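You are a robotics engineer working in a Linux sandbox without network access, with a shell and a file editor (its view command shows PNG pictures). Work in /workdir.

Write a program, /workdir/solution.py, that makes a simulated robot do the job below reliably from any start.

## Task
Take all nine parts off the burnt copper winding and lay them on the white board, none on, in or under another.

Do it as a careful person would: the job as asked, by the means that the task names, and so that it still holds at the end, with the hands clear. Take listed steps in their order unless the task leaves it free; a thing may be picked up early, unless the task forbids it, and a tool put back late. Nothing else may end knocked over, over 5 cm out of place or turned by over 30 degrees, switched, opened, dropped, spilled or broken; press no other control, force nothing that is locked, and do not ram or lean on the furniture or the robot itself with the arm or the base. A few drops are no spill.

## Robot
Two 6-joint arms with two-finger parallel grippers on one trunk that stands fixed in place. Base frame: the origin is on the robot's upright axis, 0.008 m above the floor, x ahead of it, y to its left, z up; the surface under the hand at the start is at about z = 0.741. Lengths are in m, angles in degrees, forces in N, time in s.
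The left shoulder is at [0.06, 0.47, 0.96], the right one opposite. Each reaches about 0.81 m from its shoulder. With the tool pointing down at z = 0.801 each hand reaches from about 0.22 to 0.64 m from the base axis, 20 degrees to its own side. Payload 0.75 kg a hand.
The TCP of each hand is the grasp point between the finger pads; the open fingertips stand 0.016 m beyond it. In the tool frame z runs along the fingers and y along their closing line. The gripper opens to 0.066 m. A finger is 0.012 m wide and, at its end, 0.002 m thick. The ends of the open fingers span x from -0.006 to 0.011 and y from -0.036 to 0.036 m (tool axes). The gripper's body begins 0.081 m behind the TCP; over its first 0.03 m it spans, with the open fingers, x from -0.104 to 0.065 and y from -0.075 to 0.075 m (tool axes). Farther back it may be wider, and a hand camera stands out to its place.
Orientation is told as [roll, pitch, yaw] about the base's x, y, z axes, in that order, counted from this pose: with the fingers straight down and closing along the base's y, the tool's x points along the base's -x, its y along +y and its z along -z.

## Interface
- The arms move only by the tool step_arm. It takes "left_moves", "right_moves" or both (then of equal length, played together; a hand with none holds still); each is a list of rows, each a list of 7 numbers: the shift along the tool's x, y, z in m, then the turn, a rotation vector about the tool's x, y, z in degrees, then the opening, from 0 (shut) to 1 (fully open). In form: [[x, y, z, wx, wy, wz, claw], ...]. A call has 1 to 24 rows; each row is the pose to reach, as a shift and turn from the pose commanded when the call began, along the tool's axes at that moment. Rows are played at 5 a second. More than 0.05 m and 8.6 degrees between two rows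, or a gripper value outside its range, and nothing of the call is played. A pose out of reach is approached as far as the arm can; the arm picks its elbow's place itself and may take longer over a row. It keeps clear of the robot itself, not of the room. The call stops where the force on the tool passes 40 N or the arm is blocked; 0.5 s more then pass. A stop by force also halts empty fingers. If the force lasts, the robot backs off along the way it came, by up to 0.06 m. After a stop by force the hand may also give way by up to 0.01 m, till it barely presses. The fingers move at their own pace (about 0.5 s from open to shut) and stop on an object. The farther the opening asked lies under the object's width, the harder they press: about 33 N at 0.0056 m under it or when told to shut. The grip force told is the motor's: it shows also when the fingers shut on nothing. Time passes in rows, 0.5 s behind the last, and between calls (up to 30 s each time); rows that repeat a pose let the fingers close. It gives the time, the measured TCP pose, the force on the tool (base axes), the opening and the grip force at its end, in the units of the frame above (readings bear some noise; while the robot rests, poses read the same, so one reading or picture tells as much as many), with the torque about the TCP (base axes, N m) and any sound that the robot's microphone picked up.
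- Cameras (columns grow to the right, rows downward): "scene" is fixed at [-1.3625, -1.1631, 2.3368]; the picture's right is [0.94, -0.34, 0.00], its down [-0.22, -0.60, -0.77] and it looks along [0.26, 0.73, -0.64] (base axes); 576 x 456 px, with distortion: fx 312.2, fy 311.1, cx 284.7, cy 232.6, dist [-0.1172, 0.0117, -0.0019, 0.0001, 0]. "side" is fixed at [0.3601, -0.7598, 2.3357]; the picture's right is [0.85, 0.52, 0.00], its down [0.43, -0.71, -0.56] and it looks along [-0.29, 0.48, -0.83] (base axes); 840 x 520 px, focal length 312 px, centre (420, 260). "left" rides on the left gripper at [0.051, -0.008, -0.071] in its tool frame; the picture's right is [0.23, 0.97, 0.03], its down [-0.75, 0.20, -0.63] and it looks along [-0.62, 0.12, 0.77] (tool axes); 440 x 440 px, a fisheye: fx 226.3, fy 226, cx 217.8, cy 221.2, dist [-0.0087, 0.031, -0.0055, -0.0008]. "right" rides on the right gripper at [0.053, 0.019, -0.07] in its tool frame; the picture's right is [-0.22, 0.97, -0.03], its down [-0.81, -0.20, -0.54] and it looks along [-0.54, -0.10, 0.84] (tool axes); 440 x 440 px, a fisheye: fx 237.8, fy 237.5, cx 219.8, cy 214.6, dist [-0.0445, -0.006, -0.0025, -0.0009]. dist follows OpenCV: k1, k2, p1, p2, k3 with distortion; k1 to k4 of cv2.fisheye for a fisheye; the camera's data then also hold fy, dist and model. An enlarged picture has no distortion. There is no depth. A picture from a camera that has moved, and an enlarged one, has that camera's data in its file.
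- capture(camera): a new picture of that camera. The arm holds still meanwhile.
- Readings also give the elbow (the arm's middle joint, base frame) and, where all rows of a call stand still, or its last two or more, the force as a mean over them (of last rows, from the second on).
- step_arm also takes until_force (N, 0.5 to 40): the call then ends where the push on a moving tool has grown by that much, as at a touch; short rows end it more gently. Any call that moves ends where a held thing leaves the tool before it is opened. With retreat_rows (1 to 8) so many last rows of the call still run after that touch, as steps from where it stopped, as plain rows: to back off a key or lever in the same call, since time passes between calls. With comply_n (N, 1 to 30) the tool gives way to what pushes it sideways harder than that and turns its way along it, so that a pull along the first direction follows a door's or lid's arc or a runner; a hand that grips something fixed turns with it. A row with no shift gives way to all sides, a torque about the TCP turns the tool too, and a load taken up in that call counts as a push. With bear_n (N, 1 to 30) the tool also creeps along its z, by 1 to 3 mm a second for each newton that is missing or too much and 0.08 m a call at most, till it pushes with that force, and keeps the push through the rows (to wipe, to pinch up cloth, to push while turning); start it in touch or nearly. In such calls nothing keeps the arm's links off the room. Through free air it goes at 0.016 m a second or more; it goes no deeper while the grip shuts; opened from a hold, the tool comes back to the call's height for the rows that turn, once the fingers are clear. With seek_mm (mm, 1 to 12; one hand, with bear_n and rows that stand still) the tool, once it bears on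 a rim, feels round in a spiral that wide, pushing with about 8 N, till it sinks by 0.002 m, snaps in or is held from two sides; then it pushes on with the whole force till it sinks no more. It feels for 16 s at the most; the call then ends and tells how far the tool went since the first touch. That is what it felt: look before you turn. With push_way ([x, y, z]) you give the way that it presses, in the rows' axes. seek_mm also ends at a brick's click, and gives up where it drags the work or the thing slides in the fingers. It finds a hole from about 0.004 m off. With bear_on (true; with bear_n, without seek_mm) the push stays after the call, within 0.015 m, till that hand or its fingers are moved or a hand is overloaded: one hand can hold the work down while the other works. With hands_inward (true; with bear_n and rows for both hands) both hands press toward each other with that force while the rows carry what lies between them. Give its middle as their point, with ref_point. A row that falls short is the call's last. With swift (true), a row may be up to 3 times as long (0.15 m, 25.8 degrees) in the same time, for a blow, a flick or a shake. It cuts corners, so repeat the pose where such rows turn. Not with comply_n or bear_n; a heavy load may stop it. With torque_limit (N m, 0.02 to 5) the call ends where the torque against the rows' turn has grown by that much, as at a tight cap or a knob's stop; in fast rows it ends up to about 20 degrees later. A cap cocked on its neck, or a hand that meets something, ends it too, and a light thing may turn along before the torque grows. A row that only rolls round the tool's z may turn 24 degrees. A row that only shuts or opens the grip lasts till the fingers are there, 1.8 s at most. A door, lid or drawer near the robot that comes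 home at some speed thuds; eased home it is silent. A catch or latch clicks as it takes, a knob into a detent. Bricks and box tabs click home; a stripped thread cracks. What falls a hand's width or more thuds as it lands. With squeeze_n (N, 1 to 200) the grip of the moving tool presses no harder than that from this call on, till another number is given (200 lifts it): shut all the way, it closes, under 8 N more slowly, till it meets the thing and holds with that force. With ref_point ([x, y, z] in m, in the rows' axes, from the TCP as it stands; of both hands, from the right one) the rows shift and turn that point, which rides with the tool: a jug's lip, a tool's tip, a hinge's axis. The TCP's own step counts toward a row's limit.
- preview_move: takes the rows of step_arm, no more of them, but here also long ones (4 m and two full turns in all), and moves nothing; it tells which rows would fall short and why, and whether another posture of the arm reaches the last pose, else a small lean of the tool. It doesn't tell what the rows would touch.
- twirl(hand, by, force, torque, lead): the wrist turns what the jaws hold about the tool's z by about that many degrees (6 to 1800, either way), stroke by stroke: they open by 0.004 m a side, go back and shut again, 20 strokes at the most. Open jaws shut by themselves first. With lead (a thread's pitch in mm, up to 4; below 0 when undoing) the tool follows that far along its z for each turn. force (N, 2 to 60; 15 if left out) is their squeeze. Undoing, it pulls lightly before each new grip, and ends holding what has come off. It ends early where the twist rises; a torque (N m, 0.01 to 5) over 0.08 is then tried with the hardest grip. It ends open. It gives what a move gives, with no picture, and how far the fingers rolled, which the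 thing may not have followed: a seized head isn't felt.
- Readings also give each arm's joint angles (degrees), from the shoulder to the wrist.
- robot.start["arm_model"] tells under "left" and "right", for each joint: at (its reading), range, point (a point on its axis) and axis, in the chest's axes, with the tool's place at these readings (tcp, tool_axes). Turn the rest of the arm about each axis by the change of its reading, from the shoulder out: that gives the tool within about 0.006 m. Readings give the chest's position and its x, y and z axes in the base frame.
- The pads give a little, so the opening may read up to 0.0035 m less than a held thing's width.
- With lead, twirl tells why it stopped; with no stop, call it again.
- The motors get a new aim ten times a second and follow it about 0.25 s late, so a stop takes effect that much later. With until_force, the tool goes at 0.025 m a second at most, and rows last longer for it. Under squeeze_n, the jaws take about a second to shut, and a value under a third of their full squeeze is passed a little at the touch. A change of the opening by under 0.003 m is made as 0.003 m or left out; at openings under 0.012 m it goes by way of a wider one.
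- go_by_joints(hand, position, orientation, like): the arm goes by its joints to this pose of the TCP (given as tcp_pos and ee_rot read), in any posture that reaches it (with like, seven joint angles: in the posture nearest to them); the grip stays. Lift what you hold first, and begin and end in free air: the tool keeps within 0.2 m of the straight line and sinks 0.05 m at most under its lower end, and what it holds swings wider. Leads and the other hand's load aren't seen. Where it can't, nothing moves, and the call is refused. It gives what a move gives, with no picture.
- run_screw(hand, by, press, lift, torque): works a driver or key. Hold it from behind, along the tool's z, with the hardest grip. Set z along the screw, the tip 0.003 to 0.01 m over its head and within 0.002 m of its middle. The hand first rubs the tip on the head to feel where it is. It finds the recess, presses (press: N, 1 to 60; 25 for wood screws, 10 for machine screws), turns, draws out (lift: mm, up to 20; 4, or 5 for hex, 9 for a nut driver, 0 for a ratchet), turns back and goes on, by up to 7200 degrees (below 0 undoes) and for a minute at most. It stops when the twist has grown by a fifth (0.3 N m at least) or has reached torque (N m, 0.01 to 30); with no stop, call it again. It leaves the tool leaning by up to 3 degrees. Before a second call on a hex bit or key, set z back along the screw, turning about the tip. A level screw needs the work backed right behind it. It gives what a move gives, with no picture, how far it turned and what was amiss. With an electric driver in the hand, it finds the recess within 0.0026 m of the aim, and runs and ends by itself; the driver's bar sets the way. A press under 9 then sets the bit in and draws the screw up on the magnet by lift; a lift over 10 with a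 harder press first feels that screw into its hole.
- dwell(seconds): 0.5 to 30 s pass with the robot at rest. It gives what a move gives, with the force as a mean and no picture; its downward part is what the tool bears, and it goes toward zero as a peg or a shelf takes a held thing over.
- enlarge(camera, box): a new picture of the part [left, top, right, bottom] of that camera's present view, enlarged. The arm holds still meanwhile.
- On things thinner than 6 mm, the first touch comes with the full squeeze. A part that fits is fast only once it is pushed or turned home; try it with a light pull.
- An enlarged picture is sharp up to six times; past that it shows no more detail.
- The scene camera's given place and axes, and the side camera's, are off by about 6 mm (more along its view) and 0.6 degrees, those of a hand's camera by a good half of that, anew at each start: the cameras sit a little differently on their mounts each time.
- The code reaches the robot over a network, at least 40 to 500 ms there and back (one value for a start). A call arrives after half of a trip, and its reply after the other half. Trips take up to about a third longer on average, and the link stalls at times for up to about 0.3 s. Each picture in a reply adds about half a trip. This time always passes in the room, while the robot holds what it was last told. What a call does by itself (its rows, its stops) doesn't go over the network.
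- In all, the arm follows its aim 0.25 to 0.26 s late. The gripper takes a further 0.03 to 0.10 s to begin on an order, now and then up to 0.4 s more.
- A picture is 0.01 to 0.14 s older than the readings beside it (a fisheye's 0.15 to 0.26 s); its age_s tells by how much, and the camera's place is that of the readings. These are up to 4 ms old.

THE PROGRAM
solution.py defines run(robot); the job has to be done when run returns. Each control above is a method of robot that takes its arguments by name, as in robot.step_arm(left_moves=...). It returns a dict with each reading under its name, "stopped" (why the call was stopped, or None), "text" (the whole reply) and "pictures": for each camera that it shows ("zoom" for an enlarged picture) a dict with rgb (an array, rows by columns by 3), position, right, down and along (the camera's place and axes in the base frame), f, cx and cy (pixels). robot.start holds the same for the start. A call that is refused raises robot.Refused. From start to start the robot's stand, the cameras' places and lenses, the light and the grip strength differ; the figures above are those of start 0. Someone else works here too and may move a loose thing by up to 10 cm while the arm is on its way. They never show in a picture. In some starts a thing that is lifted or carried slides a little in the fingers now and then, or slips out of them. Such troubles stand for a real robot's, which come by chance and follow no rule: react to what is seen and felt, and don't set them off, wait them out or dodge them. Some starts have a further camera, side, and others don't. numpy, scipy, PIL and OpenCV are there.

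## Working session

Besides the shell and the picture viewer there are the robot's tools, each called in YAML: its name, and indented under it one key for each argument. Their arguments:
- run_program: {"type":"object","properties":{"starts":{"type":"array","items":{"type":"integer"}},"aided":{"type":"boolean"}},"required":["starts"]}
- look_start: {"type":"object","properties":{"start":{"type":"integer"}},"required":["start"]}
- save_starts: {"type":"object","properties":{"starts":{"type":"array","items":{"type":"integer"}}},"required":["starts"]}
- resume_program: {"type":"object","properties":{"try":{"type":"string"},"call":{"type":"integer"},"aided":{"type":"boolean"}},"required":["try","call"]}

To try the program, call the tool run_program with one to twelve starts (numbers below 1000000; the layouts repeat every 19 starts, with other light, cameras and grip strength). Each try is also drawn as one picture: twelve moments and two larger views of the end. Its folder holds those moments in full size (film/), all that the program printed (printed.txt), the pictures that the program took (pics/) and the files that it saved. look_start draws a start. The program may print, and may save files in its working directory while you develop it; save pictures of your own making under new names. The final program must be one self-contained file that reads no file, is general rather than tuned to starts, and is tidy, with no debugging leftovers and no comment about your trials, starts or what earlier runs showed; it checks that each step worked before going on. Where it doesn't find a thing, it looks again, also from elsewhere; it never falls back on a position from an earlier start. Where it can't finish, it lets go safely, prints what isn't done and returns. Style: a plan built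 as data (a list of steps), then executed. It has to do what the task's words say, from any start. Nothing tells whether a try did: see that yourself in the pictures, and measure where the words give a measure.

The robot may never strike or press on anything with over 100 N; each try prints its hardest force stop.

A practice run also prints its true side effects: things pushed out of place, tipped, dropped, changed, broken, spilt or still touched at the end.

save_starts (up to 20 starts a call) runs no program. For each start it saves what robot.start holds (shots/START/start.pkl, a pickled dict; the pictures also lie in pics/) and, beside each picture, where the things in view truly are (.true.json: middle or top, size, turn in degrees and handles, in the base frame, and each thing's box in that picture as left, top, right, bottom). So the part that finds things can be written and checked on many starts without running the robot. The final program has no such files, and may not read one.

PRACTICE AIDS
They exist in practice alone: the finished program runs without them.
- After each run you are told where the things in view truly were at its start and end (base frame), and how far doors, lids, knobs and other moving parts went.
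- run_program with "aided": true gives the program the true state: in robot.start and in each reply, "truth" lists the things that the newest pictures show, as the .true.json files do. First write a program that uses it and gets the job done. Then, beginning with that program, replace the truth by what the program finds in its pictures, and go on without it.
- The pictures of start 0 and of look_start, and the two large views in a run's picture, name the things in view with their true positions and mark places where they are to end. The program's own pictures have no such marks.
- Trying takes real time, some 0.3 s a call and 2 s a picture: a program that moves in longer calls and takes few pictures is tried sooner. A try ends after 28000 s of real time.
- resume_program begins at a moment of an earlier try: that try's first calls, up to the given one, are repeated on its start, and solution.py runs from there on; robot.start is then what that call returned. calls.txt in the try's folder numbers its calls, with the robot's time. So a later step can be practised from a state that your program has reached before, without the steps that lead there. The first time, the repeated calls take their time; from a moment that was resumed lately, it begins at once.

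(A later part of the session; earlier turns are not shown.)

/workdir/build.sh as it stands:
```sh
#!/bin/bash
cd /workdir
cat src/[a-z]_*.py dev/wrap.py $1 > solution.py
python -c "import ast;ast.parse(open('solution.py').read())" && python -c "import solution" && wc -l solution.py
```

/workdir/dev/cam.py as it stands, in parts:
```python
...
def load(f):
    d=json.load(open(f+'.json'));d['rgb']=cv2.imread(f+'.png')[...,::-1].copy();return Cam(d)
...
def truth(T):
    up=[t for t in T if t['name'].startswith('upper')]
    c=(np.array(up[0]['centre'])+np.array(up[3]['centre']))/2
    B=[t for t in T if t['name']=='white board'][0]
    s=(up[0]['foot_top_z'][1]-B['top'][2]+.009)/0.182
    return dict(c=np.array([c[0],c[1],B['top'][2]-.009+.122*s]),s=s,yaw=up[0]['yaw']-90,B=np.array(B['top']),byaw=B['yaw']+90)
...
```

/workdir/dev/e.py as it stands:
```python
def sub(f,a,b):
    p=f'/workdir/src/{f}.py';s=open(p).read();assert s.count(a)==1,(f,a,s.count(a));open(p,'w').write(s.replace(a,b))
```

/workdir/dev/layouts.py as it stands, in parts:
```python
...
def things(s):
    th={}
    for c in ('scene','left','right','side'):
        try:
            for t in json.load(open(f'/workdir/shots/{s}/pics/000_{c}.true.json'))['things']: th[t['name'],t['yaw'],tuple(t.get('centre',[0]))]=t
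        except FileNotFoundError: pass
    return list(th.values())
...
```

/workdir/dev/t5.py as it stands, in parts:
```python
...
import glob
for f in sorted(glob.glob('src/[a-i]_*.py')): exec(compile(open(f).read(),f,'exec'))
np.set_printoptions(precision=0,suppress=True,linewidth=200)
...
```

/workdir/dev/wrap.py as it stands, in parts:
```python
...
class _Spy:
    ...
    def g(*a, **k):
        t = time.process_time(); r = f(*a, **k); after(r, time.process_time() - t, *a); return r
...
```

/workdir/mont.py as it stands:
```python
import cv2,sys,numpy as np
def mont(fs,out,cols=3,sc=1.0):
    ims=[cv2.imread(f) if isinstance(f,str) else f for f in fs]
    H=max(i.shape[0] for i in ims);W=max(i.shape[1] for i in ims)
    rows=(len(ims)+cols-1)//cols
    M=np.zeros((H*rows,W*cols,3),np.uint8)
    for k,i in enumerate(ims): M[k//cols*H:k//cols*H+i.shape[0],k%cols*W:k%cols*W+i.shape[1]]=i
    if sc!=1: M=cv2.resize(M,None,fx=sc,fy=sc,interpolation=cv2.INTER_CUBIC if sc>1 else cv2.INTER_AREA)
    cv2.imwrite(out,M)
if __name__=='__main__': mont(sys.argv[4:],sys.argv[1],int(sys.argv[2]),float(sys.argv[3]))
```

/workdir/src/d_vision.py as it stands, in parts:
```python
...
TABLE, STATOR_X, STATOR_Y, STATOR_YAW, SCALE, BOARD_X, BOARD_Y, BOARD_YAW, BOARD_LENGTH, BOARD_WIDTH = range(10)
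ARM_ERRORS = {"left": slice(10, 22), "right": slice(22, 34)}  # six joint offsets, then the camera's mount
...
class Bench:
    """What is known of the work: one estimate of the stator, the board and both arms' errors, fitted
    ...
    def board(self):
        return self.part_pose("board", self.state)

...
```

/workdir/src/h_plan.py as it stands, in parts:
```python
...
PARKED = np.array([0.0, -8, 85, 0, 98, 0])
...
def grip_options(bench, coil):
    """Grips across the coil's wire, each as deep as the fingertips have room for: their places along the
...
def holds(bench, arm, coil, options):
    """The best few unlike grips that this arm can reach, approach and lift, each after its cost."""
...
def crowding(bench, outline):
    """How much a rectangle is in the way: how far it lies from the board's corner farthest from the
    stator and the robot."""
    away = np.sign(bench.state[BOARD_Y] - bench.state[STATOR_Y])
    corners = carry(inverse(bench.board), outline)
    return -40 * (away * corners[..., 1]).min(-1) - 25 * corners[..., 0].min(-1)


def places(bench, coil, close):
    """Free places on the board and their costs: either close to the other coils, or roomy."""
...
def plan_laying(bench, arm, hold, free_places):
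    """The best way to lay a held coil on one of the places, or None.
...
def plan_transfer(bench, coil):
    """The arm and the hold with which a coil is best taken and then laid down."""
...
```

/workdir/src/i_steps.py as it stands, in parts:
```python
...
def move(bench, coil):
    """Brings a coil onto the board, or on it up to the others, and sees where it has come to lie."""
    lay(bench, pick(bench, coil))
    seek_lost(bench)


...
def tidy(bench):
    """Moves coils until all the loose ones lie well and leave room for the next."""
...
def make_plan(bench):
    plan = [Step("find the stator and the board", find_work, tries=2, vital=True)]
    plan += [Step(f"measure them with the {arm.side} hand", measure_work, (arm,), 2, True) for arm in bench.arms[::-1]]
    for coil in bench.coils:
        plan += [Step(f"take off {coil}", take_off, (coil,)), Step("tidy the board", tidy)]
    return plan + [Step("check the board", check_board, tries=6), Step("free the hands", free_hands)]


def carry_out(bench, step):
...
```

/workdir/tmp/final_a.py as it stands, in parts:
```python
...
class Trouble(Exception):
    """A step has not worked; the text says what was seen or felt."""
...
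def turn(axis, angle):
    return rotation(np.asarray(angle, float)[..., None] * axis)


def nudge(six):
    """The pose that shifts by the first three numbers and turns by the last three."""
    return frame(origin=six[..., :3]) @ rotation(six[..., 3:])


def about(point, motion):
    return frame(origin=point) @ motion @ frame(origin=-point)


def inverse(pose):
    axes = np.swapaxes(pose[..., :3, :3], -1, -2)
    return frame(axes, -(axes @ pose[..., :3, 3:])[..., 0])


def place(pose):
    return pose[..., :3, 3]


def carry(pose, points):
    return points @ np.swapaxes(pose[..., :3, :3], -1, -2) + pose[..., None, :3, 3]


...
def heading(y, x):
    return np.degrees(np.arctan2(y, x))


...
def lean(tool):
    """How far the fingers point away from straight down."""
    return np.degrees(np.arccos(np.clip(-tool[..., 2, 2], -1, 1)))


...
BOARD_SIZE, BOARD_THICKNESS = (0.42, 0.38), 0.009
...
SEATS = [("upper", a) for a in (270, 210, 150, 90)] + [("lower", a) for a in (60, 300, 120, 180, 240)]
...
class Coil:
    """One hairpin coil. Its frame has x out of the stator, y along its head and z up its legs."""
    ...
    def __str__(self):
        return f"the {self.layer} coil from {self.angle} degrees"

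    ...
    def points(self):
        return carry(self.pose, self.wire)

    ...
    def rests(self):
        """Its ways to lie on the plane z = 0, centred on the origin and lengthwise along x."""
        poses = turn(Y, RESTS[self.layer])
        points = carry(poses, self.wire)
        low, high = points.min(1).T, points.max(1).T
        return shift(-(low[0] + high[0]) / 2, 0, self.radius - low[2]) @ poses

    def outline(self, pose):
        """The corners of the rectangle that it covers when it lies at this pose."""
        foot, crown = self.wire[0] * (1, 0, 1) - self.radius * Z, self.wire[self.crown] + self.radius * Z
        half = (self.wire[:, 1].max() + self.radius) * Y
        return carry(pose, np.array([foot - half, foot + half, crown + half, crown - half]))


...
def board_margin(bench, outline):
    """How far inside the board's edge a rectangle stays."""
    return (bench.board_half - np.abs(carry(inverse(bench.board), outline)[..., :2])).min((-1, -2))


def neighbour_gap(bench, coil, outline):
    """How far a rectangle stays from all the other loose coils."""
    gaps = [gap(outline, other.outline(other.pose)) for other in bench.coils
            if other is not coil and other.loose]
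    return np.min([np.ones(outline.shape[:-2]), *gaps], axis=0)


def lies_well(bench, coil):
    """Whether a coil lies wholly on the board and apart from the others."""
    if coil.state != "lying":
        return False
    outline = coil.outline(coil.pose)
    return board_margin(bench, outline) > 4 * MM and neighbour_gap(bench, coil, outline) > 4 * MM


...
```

```bash
cd /workdir && for d in runs/010* runs/012* runs/006*; do echo -n "$d "; grep STATE $d/trace.txt | tail -1 | sed 's/.*STATE None//; s/  */ /g' | cut -c1-95; done; sed -n 1,40p dev/cam.py; cat dev/layouts.py | head -20
```

```text
runs/010_start20  [455.9 98.8 855.4] -2.2 0.96 [ 461.9 -250.5 747.3] -2.2 [416.5 376. ] [ 1. -0.5 0.2 -3. 0.9 1.
runs/010_start21  [382.2 169.4 852.7] 5.9 0.92 [ 436.5 -176.9 749.5] 5.8 [419.4 377.4] [-1. 0.2 -0.2 3.1 0.7 0.2
runs/010_start22  [381.7 241.5 862.9] -1.7 0.974 [ 388.9 -108.2 753.1] -1.9 [420.3 377.3] [ 0.1 0.2 -0.3 1.6 0.3
runs/010_start23  [407.7 136.6 867.5] 6.5 0.982 [ 467.3 -209.7 756.7] 6.6 [420. 379.] [-0.1 0.3 -0.6 2.2 1.3 -2.
runs/010_start24  [357.1 210.6 843.5] -3.1 0.858 [ 355.8 -139. 747.8] -3.3 [419.6 376.8] [ 0.4 0. -0.6 -1.1 0.7 
runs/010_start25  [480.1 114. 859.9] 3.3 0.993 [ 519.4 -233.1 747.8] 3.3 [416.3 376.3] [ 0. 0. -0.2 1.5 1.9 -1.9
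runs/010_start26  [452.1 132.7 863.4] -4.1 0.902 [ 446.6 -215.6 762.4] -4.1 [416.2 375.4] [-1.5 -0.5 0. 3. -2.3 
runs/010_start27  [374.5 280.7 844.3] 4.4 0.916 [418.6 -66.1 741.5] 4.3 [420.5 376.8] [-0.2 0.4 -0.9 1.5 0.8 -0.
runs/010_start28  [413.4 253.2 849.4] 1.9 0.905 [439. -92.4 748. ] 1.7 [423.3 374. ] [ 1.5 -0.4 -0.4 -3.8 -1. -3
runs/010_start29  [394. 190. 844.2] -1.9 0.868 [ 402.3 -161. 747.3] -1.9 [418.7 378. ] [-1.6 0.2 -0.2 3.2 -1.1 -
runs/010_start30  [423.5 164. 864.7] -2.4 0.943 [ 427.5 -185.6 758.6] -2.6 [417.7 376.6] [-1.3 -0. -0.2 1.7 -0.8
runs/010_start31  [434.2 35.4 864. ] -6.1 0.942 [ 416.6 -314.4 758. ] -6.0 [419.8 377.5] [-0.3 0.2 0. 2.3 1.1 -5
runs/012_start33  [426.7 138.9 870.4] 1.4 0.993 [ 453. -208.7 758.2] 1.4 [420.3 375.9] [ 0.9 -0.2 -0. -1.7 2.1 1
runs/006_start1 runs/006_start10 runs/006_start11 runs/006_start13 runs/006_start14 runs/006_start17 runs/006_start2 runs/006_start3 runs/006_start4 runs/006_start5 runs/006_start7 runs/006_start9 import numpy as np, cv2, pickle, json, sys
from scipy.spatial.transform import Rotation as Rot
sys.path.insert(0,'/workdir')
from mont import mont
np.set_printoptions(precision=4,suppress=True,linewidth=200)
class Cam:
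    def __init__(s,p):
        s.p=np.array(p['position'],float);R=np.array([p['right'],p['down'],p['along']],float).T
        U,_,V=np.linalg.svd(R);s.R=U@V
        s.f=np.array([p['f'],p.get('fy',p['f'])]);s.c=np.array([p['cx'],p['cy']]);s.k=p.get('dist');s.model=p.get('model');s.rgb=p['rgb']
    def proj(s,P):
        X=(np.asarray(P)-s.p)@s.R
        if s.model=='fisheye':
            r=np.hypot(X[...,0],X[...,1])+1e-12;t=np.arctan2(r,X[...,2]);t2=t*t;k=s.k
            x=X[...,:2]*(t*(1+t2*(k[0]+t2*(k[1]+t2*(k[2]+t2*k[3]))))/r)[...,None]
        else:
            x=X[...,:2]/X[...,2:]
            if s.model=='radial':
                r2=(x*x).sum(-1,keepdims=True);x=x*(1+s.k[0]*r2+s.k[1]*r2*r2)
        return x*s.f+s.c
    def rect(s,c,z,half,n=600):
        g=np.linspace(-half,half,n);X,Y=np.meshgrid(c[0]+g,c[1]-g)
        uv=s.proj(np.stack([X,Y,X*0+z],-1)).astype(np.float32)
        return cv2.remap(s.rgb[...,::-1].copy(),uv[...,0],uv[...,1],cv2.INTER_CUBIC)
def load(f):
    d=json.load(open(f+'.json'));d['rgb']=cv2.imread(f+'.png')[...,::-1].copy();return Cam(d)
def rz(a): return Rot.from_euler('z',a,degrees=True).as_matrix()
def truth(T):
    up=[t for t in T if t['name'].startswith('upper')]
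    c=(np.array(up[0]['centre'])+np.array(up[3]['centre']))/2
    B=[t for t in T if t['name']=='white board'][0]
    s=(up[0]['foot_top_z'][1]-B['top'][2]+.009)/0.182
    return dict(c=np.array([c[0],c[1],B['top'][2]-.009+.122*s]),s=s,yaw=up[0]['yaw']-90,B=np.array(B['top']),byaw=B['yaw']+90)
def circ(r,z=0,n=120):
    a=np.linspace(0,2*np.pi,n+1);return np.stack([r*np.cos(a),r*np.sin(a),a*0+z],1)
def rect(a,b,z=0,n=30):
    C=np.array([[a,b,z],[-a,b,z],[-a,-b,z],[a,-b,z],[a,b,z]]);return np.vstack([np.linspace(p,q,n) for p,q in zip(C,C[1:])])
def dots(im,cam,P,col,r=0,sc=1):
    X=(P-cam.p)@cam.R
    for u in cam.proj(P[X[:,2]>0.0]):
import sys,pickle,json;sys.path.insert(0,'/workdir/dev')
from cam import truth
import numpy as np
def things(s):
    th={}
    for c in ('scene','left','right','side'):
        try:
            for t in json.load(open(f'/workdir/shots/{s}/pics/000_{c}.true.json'))['things']: th[t['name'],t['yaw'],tuple(t.get('centre',[0]))]=t
        except FileNotFoundError: pass
    return list(th.values())
if __name__=='__main__':
    for s in range(19):
        T=truth(things(s));st=pickle.load(open(f'shots/{s}/start.pkl','rb'))
        d=lambda p,y:round(float(np.hypot(p[0]-.06,p[1]-y)),2)
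        print(s,T['c'].round(3),round(T['s'],2),round(T['yaw']),T['B'].round(3),'stator L,R',d(T['c'],.47),d(T['c'],-.47),'board L,R',d(T['B'],.47),d(T['B'],-.47),np.round(st['left_tcp_pos'],2),np.round(st['right_tcp_pos'],2))
    for t in things(0): print(t)
```

```bash
cd /workdir && cat > dev/mc.py <<'EOF'
"""Monte Carlo of the planning alone: mc.py srcdir tag layouts seeds_from seeds_to"""
import os;os.environ['OMP_NUM_THREADS']=os.environ['OPENBLAS_NUM_THREADS']='1'
import sys,pickle,time,glob;sys.path.insert(0,'/workdir/dev')
from cam import truth,mont
from layouts import things
for f in sorted(glob.glob(sys.argv[1]+'/[a-i]_*.py')): exec(compile(open(f).read(),f,'exec'))
class R: pass
def fake(s,g):
    r=R();r.start=pickle.load(open(f'shots/{s}/start.pkl','rb'));T=truth(things(s));b=Bench(r)
    d=g.normal(size=2)*.008
    b.state[:8]=T['B'][2]-.009+g.uniform(-.01,.01),*(T['c'][:2]+d),T['yaw'],min(T['s']*g.uniform(.98,1.04),1.04),*(T['B'][:2]+d),T['byaw'];b.found=['stator','board']
    b.state[[BOARD_LENGTH,BOARD_WIDTH]]=g.normal((.419,.3765),.002)
    for a in b.arms:
        a.aim=PARKED.copy();b.state[ARM_ERRORS[a.side]]=np.r_[g.normal(size=6)*(1,.3,.3,2.2,1.3,2),np.zeros(6)]
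    return b
def jiggle(b,c,pose,sig,ang):
    for k in range(200):
        p=about(carry(pose,c.wire).mean(0),nudge(G.normal(size=6)*(sig,sig,0,0,0,ang)))@pose
        if neighbour_gap(b,c,c.outline(p))>0 and board_margin(b,c.outline(p))>-.01: return p
    return pose
def catch_up(b): pass
def recover(b): pass
def pick(b,c):
    c.tries+=1
    arm,hold=plan_transfer(b,c);S['moves']+=1
    if S['moves']==S['shove']:
        L=[o for o in b.coils if o.loose]
        if L:
            o=c if c.loose else L[G.integers(len(L))];o.last_pose=jiggle(b,o,o.pose,.05,20);raise Trouble('moved')
    S['was']=c.state;c.last_pose=c.pose;c.state='held';c.drawn=True;arm.hold=hold;return arm
def lay(b,arm):
    hold=arm.hold;c=hold.coil
    L=plan_laying(b,arm,hold,places(b,c,hold.close));arm.hold=None
    pose=L.pose
    if c.layer=='lower' and pose[2,0]>.95 and G.random()<.3:
        rest=b.board@c.rests[2];p=turn(Z,heading(*pose[1::-1,2])-heading(*rest[1::-1,2]))@rest
        p[:2,3]+=(carry(pose,c.wire).mean(0)+.008*pose[:3,2]-carry(p,c.wire).mean(0))[:2];pose=p
    c.last_pose=jiggle(b,c,pose,*((.015,15) if G.random()<.03 else (.004,1.5) if S['was']=='seated' else (.002,1.5)));c.state='lying'
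def seek_lost(b): pass
def look_at(*a): pass
def confirm(*a): pass
_p=print
def print(*a): S['log'].append(a[0])
ims=[]
for s in map(int,sys.argv[3].split(',')):
  for seed in range(int(sys.argv[4]),int(sys.argv[5])):
    G=np.random.default_rng([s,seed]);b=fake(s,G);t=time.time()
    S=dict(moves=0,shove=G.integers(1,18) if G.random()<.4 else -1,log=[])
    for step in make_plan(b)[3:-1]: carry_out(b,step)
    ok=all(lies_well(b,c) for c in b.coils)
    L=[c for c in b.coils if c.loose]
    least=min(min(neighbour_gap(b,c,c.outline(c.pose)),board_margin(b,c.outline(c.pose))) for c in L) if L else 0
    _p(s,seed,'OK' if ok else 'FAIL',f"scale {b.scale:.2f} moves {S['moves']} least {least*1000:.0f} t {time.time()-t:.0f}",sorted(set(l[16:].replace('the ','').replace(' degrees','').replace('coil from ','') for l in S['log'] if 'moved' not in l and l[0]=='W')),flush=True)
    if not ok or os.environ.get('ALL'):
        im=np.full((480,440,3),255,np.uint8)
        px=lambda P:np.rint(np.array([220,240])-1000*carry(inverse(b.board),P)[:,1::-1]).astype(np.int32)
        cv2.rectangle(im,(31,30),(409,450),(0,0,0));cv2.putText(im,f'{s}/{seed} {ok}',(5,20),0,.7,(0,0,0))
        for i,c in enumerate(b.coils):
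            if c.loose: cv2.polylines(im,[px(c.points)],False,(0,0,200) if i<4 else (0,120,220),11);cv2.putText(im,str(i+1),px(c.points).mean(0).astype(int).tolist(),0,.7,(0,0,0))
        ims.append(im);mont(ims,f'tmp/mc_{sys.argv[2]}.png',min(6,len(ims)),.55)
EOF
cp -r src tmp/src_a
(timeout 560 python dev/mc.py tmp/src_a a1 14,4 0 8 > tmp/mc_a1.txt 2>&1 &) ; timeout 560 python dev/mc.py tmp/src_a a2 6,13 0 8 > tmp/mc_a2.txt 2>&1; sleep 5; cat tmp/mc_a1.txt tmp/mc_a2.txt | cut -c1-200
```

```text
14 0 FAIL scale 1.03 moves 15 least 13 t 53 ['check board: no hand can both grip lower 240 and lay it down.', 'take off lower 240: no hand can both grip lower 240 and lay it down.']
14 1 OK scale 0.99 moves 18 least 14 t 21 []
14 2 OK scale 1.00 moves 18 least 17 t 21 []
14 3 OK scale 1.02 moves 17 least 7 t 20 []
14 4 OK scale 1.02 moves 19 least 15 t 21 []
14 5 OK scale 1.00 moves 18 least 14 t 23 []
14 6 OK scale 1.03 moves 17 least 14 t 20 []
14 7 OK scale 1.00 moves 17 least 18 t 21 []
4 0 OK scale 0.97 moves 18 least 15 t 23 []
4 1 OK scale 0.97 moves 18 least 13 t 22 []
4 2 OK scale 1.01 moves 18 least 14 t 23 []
4 3 OK scale 0.99 moves 17 least 16 t 21 []
4 4 OK scale 1.00 moves 18 least 10 t 21 []
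4 5 OK scale 0.97 moves 17 least 6 t 20 []
4 6 OK scale 0.98 moves 19 least 17 t 22 []
4 7 OK scale 0.96 moves 19 least 18 t 25 []
6 0 OK scale 1.00 moves 16 least 7 t 14 []
6 1 OK scale 1.02 moves 20 least 15 t 20 []
6 2 FAIL scale 1.03 moves 16 least 17 t 49 ['check board: no hand can both grip lower 240 and lay it down.', 'take off lower 240: no hand can both grip lower 240 and lay it down.']
6 3 OK scale 0.98 moves 19 least 4 t 19 []
6 4 FAIL scale 1.04 moves 16 least 13 t 53 ['check board: no hand can both grip lower 240 and lay it down.', 'take off lower 240: no hand can both grip lower 240 and lay it down.']
6 5 OK scale 1.00 moves 17 least 10 t 18 []
6 6 OK scale 1.00 moves 17 least 11 t 17 []
6 7 OK scale 0.99 moves 18 least 4 t 18 []
13 0 OK scale 0.97 moves 19 least 17 t 23 []
13 1 OK scale 0.97 moves 17 least 15 t 22 []
13 2 OK scale 0.98 moves 17 least 16 t 21 []
13 3 OK scale 0.98 moves 18 least 6 t 23 []
13 4 OK scale 0.99 moves 17 least 14 t 23 []
13 5 OK scale 1.00 moves 17 least 16 t 20 []
13 6 OK scale 0.99 moves 17 least 17 t 22 []
13 7 OK scale 0.97 moves 17 least 18 t 23 []
```

```bash
cd /workdir && python -c "
import cv2,numpy as np
cv2.imwrite('tmp/m.png',np.hstack([cv2.imread('tmp/mc_a1.png'),cv2.imread('tmp/mc_a2.png')]))"; for s in 0 19 38 6 25 14 33; do ls shots/$s >/dev/null 2>&1 && python -c "
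import sys;sys.path.insert(0,'dev')
from cam import truth
from layouts import things
print($s,round(truth(things($s))['s'],3))"; done
```

```text
0 1.0
19 1.0
6 1.0
14 1.0
```

View /workdir/tmp/m.png

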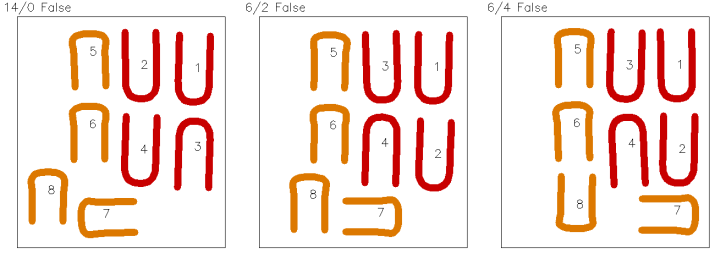

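```bash
cd /workdir && python - <<'EOF'
s=open('dev/mc.py').read()
s=s.replace("    if not ok or os.environ.get('ALL'):\n","    if not ok: pickle.dump((s,b.state,[(c.state,c.last_pose,c.drawn) for c in b.coils]),open(f'tmp/dead_{sys.argv[2][0]}_{s}_{seed}.pkl','wb'))\n    if not ok or os.environ.get('ALL'):\n")
open('dev/mc.py','w').write(s)
EOF
(timeout 570 python dev/mc.py tmp/src_a a1 14 0 20 > tmp/mc_a1.txt 2>&1 &) ; timeout 570 python dev/mc.py tmp/src_a a2 6 0 22 > tmp/mc_a2.txt 2>&1; sleep 3; cat tmp/mc_a1.txt tmp/mc_a2.txt | grep -c OK; cat tmp/mc_a1.txt tmp/mc_a2.txt | grep -v '\[\]' | cut -c1-130
```

```text
31
14 0 FAIL scale 1.03 moves 15 least 13 t 55 ['check board: no hand can both grip lower 240 and lay it down.', 'take off lower 240:
14 13 FAIL scale 1.01 moves 16 least 7 t 64 ['check board: no hand can both grip lower 240 and lay it down.', 'take off lower 240:
14 17 FAIL scale 1.04 moves 14 least 15 t 45 ['check board: no hand can both grip lower 180 and lay it down.', 'take off lower 180
6 2 FAIL scale 1.03 moves 16 least 17 t 51 ['check board: no hand can both grip lower 240 and lay it down.', 'take off lower 240: 
6 4 FAIL scale 1.04 moves 16 least 13 t 57 ['check board: no hand can both grip lower 240 and lay it down.', 'take off lower 240: 
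6 14 FAIL scale 1.03 moves 15 least 13 t 61 ['check board: no hand can both grip lower 240 and lay it down.', 'take off lower 240:
6 19 FAIL scale 1.04 moves 14 least 17 t 42 ['check board: no hand can both grip lower 180 and lay it down.', 'take off lower 180:
```

```bash
cd /workdir && cat > dev/dead.py <<'EOF'
import os;os.environ['OMP_NUM_THREADS']=os.environ['OPENBLAS_NUM_THREADS']='1'
import sys,pickle,time,glob;sys.path.insert(0,'/workdir/dev')
from cam import mont
for f in sorted(glob.glob('src/[a-i]_*.py')): exec(compile(open(f).read(),f,'exec'))
np.set_printoptions(precision=0,suppress=True,linewidth=200)
class R: pass
def dead(f):
    s,state,coils=pickle.load(open(f,'rb'));r=R();r.start=pickle.load(open(f'shots/{s}/start.pkl','rb'));b=Bench(r);b.state=state;b.found=['stator','board']
    for a in b.arms:a.aim=PARKED.copy()
    for c,v in zip(b.coils,coils): c.state,c.last_pose,c.drawn=v
    return b
def draw(b,name):
    im=np.full((480,440,3),255,np.uint8)
    px=lambda P:np.rint(np.array([220,240])-1000*carry(inverse(b.board),P)[:,1::-1]).astype(np.int32)
    cv2.rectangle(im,(31,30),(409,450),(0,0,0));cv2.putText(im,name,(5,20),0,.7,(0,0,0))
    for i,c in enumerate(b.coils):
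        if c.loose: cv2.polylines(im,[px(c.points)],False,(0,0,200) if i<4 else (0,120,220),11);cv2.putText(im,str(i+1),px(c.points).mean(0).astype(int).tolist(),0,.7,(0,0,0))
    return im,px
if __name__=='__main__':
  ims=[]
  for f in sorted(glob.glob('tmp/dead_a*')):
    b=dead(f);im,px=draw(b,f[9:-4]);c=[c for c in b.coils if c.state=='seated'][0];print(f,c)
    opt=grip_options(b,c);states=[o.state for o in b.coils]
    for arm,col in zip(b.arms,((0,160,0),(255,0,0))):
        H=holds(b,arm,c,opt);print(' ',arm.side,len(H),[round(float(lean(c.pose@h.grip))) for _,h in H],'fine grid',sum(plan_laying(b,arm,h,places(b,c,True)) is not None for _,h in H))
        for o in b.coils:
            if o.loose:o.state='lost'
        P,C=places(b,c,False);C=-crowding(b,c.outline(P))*5
        L=[l for l in (plan_laying(b,arm,h,(P,C)) for _,h in H) if l]
        for o,s in zip(b.coils,states):o.state=s
        if L:
            l=min(L,key=lambda l:l.cost);cv2.polylines(im,[px(carry(l.pose,c.wire))],False,col,3);cv2.polylines(im,[px(carry(l.path[-1],np.array([[0,0,0],[0,0,-.1]])))],False,col,2)
    # where the right hand could pack the last lying coil
    o=[o for o in b.coils if o.loose][-1];P,C=places(b,o,True);H=holds(b,b.arms[1],o,grip_options(b,o));M=carry(P,o.wire).mean(1)
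    for p in px(M): cv2.circle(im,p.tolist(),2,(150,150,150),-1)
    far=np.linalg.norm(M-o.points.mean(0),axis=1)>.1
    L=[l for l in (plan_laying(b,b.arms[1],h,(P[far],crowding(b,o.outline(P[far]))*10)) for _,h in H) if l]
    if L: l=min(L,key=lambda l:l.cost);cv2.polylines(im,[px(carry(l.pose,o.wire))],False,(200,0,200),3);print('  far spare',board_margin(b,o.outline(l.pose)),neighbour_gap(b,o,o.outline(l.pose)))
    ims.append(im)
  mont(ims,'tmp/m.png',4,.8)
EOF
python dev/dead.py
```

```text
tmp/dead_a_14_0.pkl the lower coil from 240 degrees
  left 12 [15, 10, 30, 18, 25, 45, 12, 36, 36, 12, 25, 48] fine grid 0
  right 12 [30, 30, 36, 36, 46, 36, 36, 48, 46, 48, 52, 52] fine grid 12
  far spare 0.014510732625748285 0.009110647481117229
tmp/dead_a_14_13.pkl the lower coil from 240 degrees
  left 12 [8, 23, 12, 25, 38, 21, 12, 30, 25, 8, 53, 21] fine grid 11
  right 12 [30, 30, 36, 36, 36, 36, 45, 45, 53, 53, 48, 53] fine grid 12
  far spare 0.013986681375598053 0.008218300081038105
tmp/dead_a_14_17.pkl the lower coil from 180 degrees
  left 12 [0, 15, 15, 30, 0, 15, 30, 21, 20, 21, 25, 30] fine grid 10
  right 10 [42, 55, 37, 33, 31, 40, 41, 42, 53, 48] fine grid 10
  far spare 0.009718650660690858 0.015893178959362153
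tmp/dead_a_6_14.pkl the lower coil from 240 degrees
  left 12 [25, 39, 21, 21, 20, 53, 18, 37, 25, 37, 47, 33] fine grid 0
  right 12 [30, 30, 46, 30, 30, 36, 42, 36, 46, 42, 52, 61] fine grid 0
tmp/dead_a_6_19.pkl the lower coil from 180 degrees
  left 12 [0, 15, 15, 30, 0, 15, 15, 20, 25, 45, 25, 31] fine grid 4
  right 8 [42, 55, 37, 36, 33, 41, 40, 48] fine grid 8
  far spare 0.009527330168649567 0.014503724191151313
tmp/dead_a_6_2.pkl the lower coil from 240 degrees
  left 12 [31, 25, 20, 46, 20, 33, 61, 41, 25, 33, 41, 52] fine grid 0
  right 12 [30, 30, 46, 30, 30, 36, 42, 46, 36, 42, 52, 61] fine grid 0
tmp/dead_a_6_4.pkl the lower coil from 240 degrees
  left 12 [18, 31, 20, 45, 25, 20, 18, 25, 48, 60, 33, 41] fine grid 9
  right 12 [30, 30, 46, 30, 30, 36, 42, 36, 46, 42, 52, 58] fine grid 12
  far spare 0.012775354325880478 0.009010578716215106
```

View /workdir/tmp/m.png

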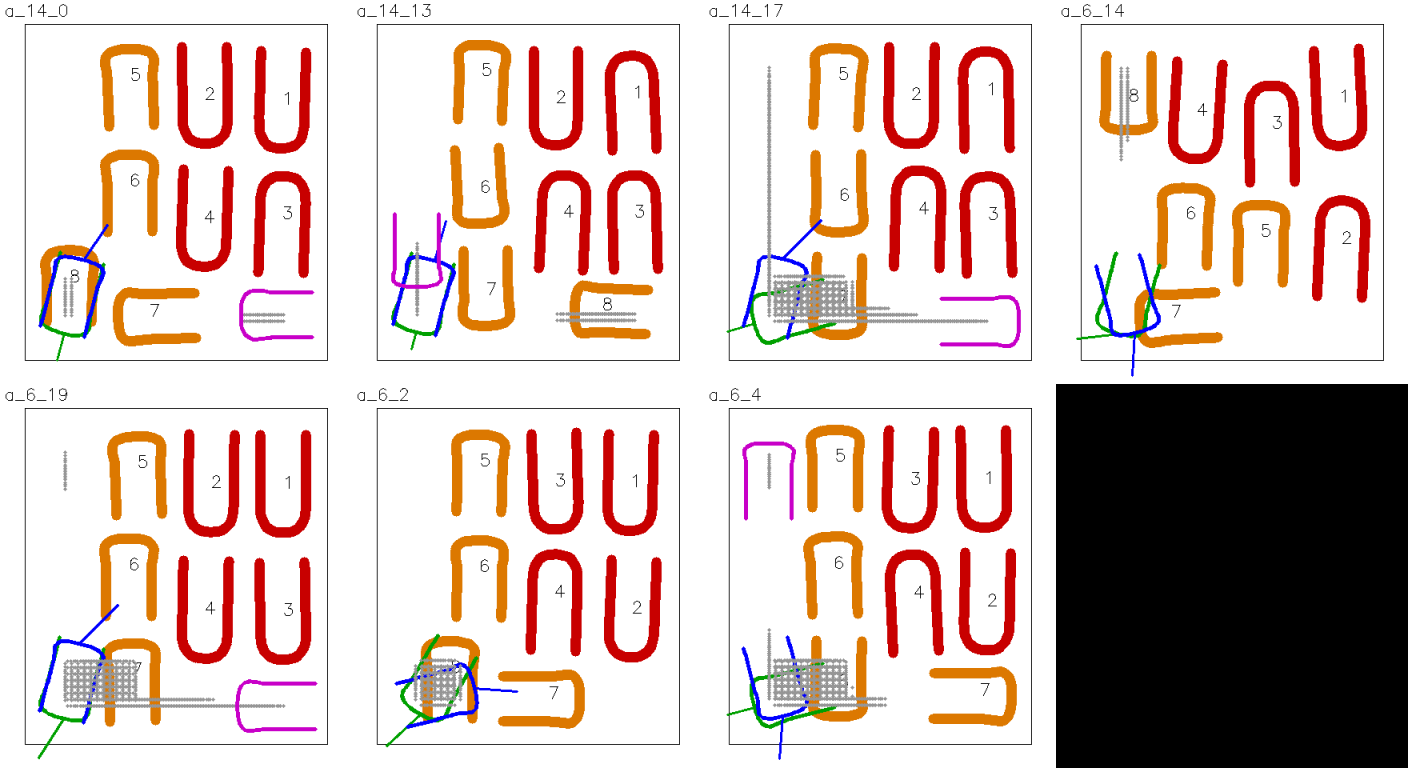

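```bash
cd /workdir && python - <<'EOF'
import sys;sys.path.insert(0,'dev')
from e import sub
sub('a_geometry','''    """A step has not worked; the text says what was seen or felt."""
''','''    """A step has not worked; the text says what was seen or felt."""


class NoRoom(Trouble):
    """No way was found to move a coil to a free place."""
''')
sub('b_shapes','''BOARD_SIZE, BOARD_THICKNESS = (0.42, 0.38), 0.009
''','''BOARD_SIZE, BOARD_THICKNESS = (0.42, 0.38), 0.009
# The gaps aimed at between packed coils: as a rule, when room runs short, and at the very least.
SPACING, TIGHT_SPACING, LEAST_SPACING = 0.016, 0.011, 0.008
''')
sub('d_vision','''        self.coils = [Coil(self, *seat) for seat in SEATS]
''','''        self.coils = [Coil(self, *seat) for seat in SEATS]
        self.spacing = SPACING
''')
sub('h_plan','''(0.008, np.arange(0, 360, 90))''','''(0.004, np.arange(0, 360, 90))''')
sub('h_plan','''np.maximum(0.018 - spare, 0)''','''np.maximum(bench.spacing - spare, 0)''')
sub('h_plan','''    return poses[spare > 0.008], costs[spare > 0.008]
''','''    free = np.flatnonzero(spare > LEAST_SPACING)
    best = free[np.argsort(costs[free])[:10000]]
    return poses[best], costs[best]
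''')
sub('h_plan','''(True, False) if coil.state == "lying" else (False,):''','''(True, False) if coil.state == "lying" else (False, True):''')
sub('h_plan','''raise Trouble(f"no hand can both''','''raise NoRoom(f"no hand can both''')
sub('i_steps','''            raise Trouble("an upper coil still lies across it")
        move(bench, coil)
''','''            raise Trouble("an upper coil still lies across it")
        try:
            move(bench, coil)
        except NoRoom:
            make_room(bench)
            raise
''')
sub('i_steps','''def check_board(bench):''','''def make_room(bench):
    """Packs the lying coils more tightly, giving each at least one more move."""
    bench.spacing = TIGHT_SPACING
    for coil in bench.coils:
        coil.tries = min(coil.tries, PACKING_MOVES)
    tidy(bench)


def check_board(bench):''')
sub('i_steps','''    if coil.tries > 3 or all(''','''    if coil.tries > PACKING_MOVES or all(''')
sub('i_steps','''# ---------------------------------------------------------------- the steps

''','''# ---------------------------------------------------------------- the steps

PACKING_MOVES = 3  # how often a coil may be moved just to gain room


''')
EOF
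rm -rf tmp/src_b; cp -r src tmp/src_b
(timeout 575 python dev/mc.py tmp/src_b b1 14 0 20 > tmp/mc_b1.txt 2>&1 &) ; ALL=1 timeout 575 python dev/mc.py tmp/src_b b2 6 0 22 > tmp/mc_b2.txt 2>&1; sleep 1; cat tmp/mc_b1.txt tmp/mc_b2.txt | cut -c1-130
```

```text
14 0 OK scale 1.03 moves 17 least 16 t 35 []
14 1 OK scale 0.99 moves 19 least 10 t 44 []
14 2 OK scale 1.00 moves 18 least 13 t 38 []
14 3 OK scale 1.02 moves 19 least 11 t 40 []
14 4 OK scale 1.02 moves 19 least 15 t 42 []
14 5 OK scale 1.00 moves 18 least 13 t 41 []
14 6 OK scale 1.03 moves 17 least 13 t 38 []
14 7 OK scale 1.00 moves 17 least 13 t 40 []
14 8 OK scale 0.98 moves 18 least 16 t 39 []
14 9 OK scale 0.99 moves 18 least 14 t 39 []
14 10 OK scale 1.02 moves 17 least 11 t 37 []
14 11 OK scale 1.04 moves 17 least 13 t 38 []
14 12 OK scale 0.98 moves 17 least 12 t 38 []
14 13 OK scale 1.01 moves 20 least 7 t 43 []
6 0 OK scale 1.00 moves 19 least 15 t 38 []
6 1 OK scale 1.02 moves 17 least 10 t 35 []
6 2 OK scale 1.03 moves 17 least 11 t 34 []
6 3 OK scale 0.98 moves 19 least 9 t 42 []
6 4 OK scale 1.04 moves 19 least 13 t 48 []
6 5 OK scale 1.00 moves 17 least 12 t 37 []
6 6 OK scale 1.00 moves 17 least 12 t 36 []
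6 7 OK scale 0.99 moves 18 least 13 t 41 []
6 8 OK scale 1.00 moves 19 least 9 t 38 []
6 9 OK scale 1.00 moves 17 least 14 t 35 []
6 10 OK scale 0.99 moves 21 least 12 t 46 []
6 11 OK scale 0.99 moves 20 least 11 t 45 []
6 12 OK scale 0.99 moves 19 least 10 t 43 []
6 13 OK scale 1.01 moves 17 least 12 t 36 []
```

View /workdir/tmp/mc_b2.png

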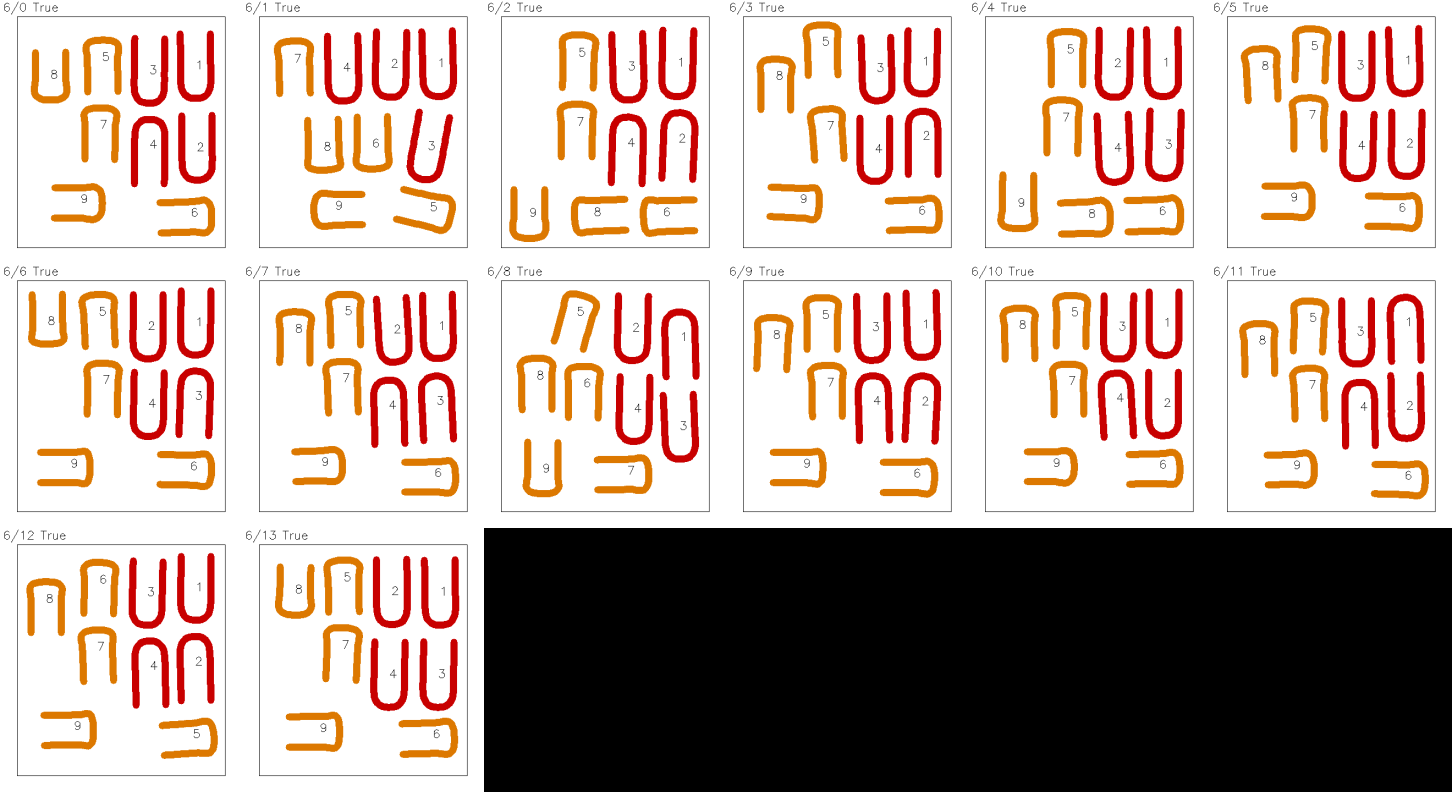

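```bash
cd /workdir && python - <<'EOF'
s=open('dev/mc.py').read()
s=s.replace("    S=dict(moves=0","""    if os.environ.get('BIG'): b.state[SCALE]=G.uniform(1.03,1.08)
    if os.environ.get('DEAD'):
        if not os.path.exists(f'tmp/dead_a_{s}_{seed}.pkl'): continue
        _,b.state,cs=pickle.load(open(f'tmp/dead_a_{s}_{seed}.pkl','rb'))
        for c,v in zip(b.coils,cs): c.state,c.last_pose,c.drawn=v;c.tries=4*c.drawn
    S=dict(moves=0""")
open('dev/mc.py','w').write(s)
EOF
(DEAD=1 ALL=1 timeout 575 python dev/mc.py tmp/src_b b1 14,6 0 22 > tmp/mc_b1.txt 2>&1;  BIG=1 timeout 400 python dev/mc.py tmp/src_b b3 14,13 100 106 > tmp/mc_b3.txt 2>&1 ) & BIG=1 timeout 570 python dev/mc.py tmp/src_b b2 6 100 112 > tmp/mc_b2.txt 2>&1; sleep 1; cat tmp/mc_b1.txt tmp/mc_b2.txt tmp/mc_b3.txt | cut -c1-170
```

```text
14 0 OK scale 1.03 moves 1 least 12 t 2 []
14 13 OK scale 1.01 moves 1 least 7 t 2 []
14 17 OK scale 1.04 moves 2 least 7 t 6 []
6 2 OK scale 1.03 moves 3 least 10 t 13 ['take off lower 240: no hand can both grip lower 240 and lay it down.']
6 4 OK scale 1.04 moves 3 least 10 t 5 []
6 14 OK scale 1.03 moves 2 least 6 t 4 []
6 19 OK scale 1.04 moves 2 least 8 t 5 []
6 100 OK scale 1.05 moves 17 least 14 t 36 []
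6 101 OK scale 1.03 moves 17 least 12 t 35 []
6 102 OK scale 1.06 moves 17 least 12 t 35 []
6 103 OK scale 1.03 moves 17 least 13 t 33 []
6 104 OK scale 1.04 moves 20 least 11 t 38 []
6 105 OK scale 1.03 moves 19 least 12 t 36 []
6 106 OK scale 1.07 moves 17 least 10 t 35 []
6 107 OK scale 1.06 moves 17 least 11 t 35 []
6 108 OK scale 1.05 moves 17 least 12 t 34 []
6 109 OK scale 1.04 moves 18 least 11 t 39 []
6 110 OK scale 1.05 moves 18 least 13 t 33 []
6 111 OK scale 1.07 moves 20 least 9 t 42 []
14 100 OK scale 1.03 moves 17 least 12 t 39 []
14 101 OK scale 1.07 moves 17 least 6 t 33 []
14 102 OK scale 1.06 moves 18 least 11 t 36 []
14 103 OK scale 1.05 moves 17 least 12 t 37 []
14 104 OK scale 1.04 moves 17 least 11 t 37 []
14 105 OK scale 1.06 moves 18 least 13 t 42 []
13 100 OK scale 1.06 moves 18 least 13 t 42 []
13 101 OK scale 1.07 moves 18 least 14 t 45 []
13 102 OK scale 1.07 moves 17 least 11 t 35 []
13 103 OK scale 1.03 moves 17 least 13 t 36 []
```

View /workdir/tmp/mc_b1.png

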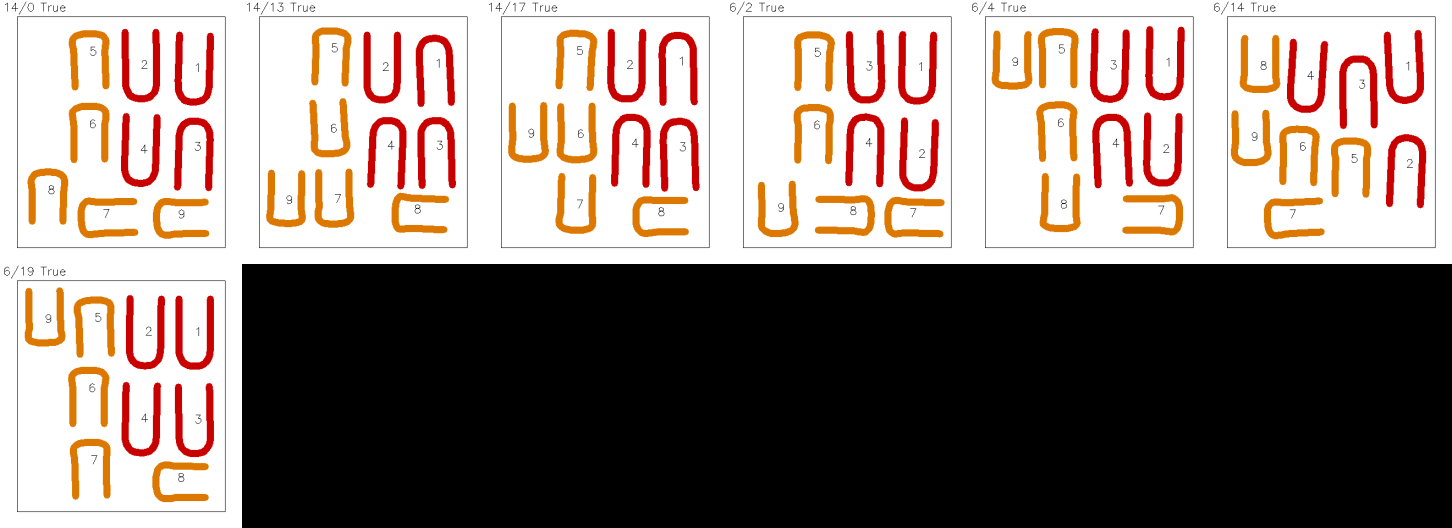

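```bash
cd /workdir && pkill -f mc.py; ./build.sh; df -h . | tail -1
```

```text
1792 solution.py
/dev/vda        252G  4.0G   78G   5% /
```

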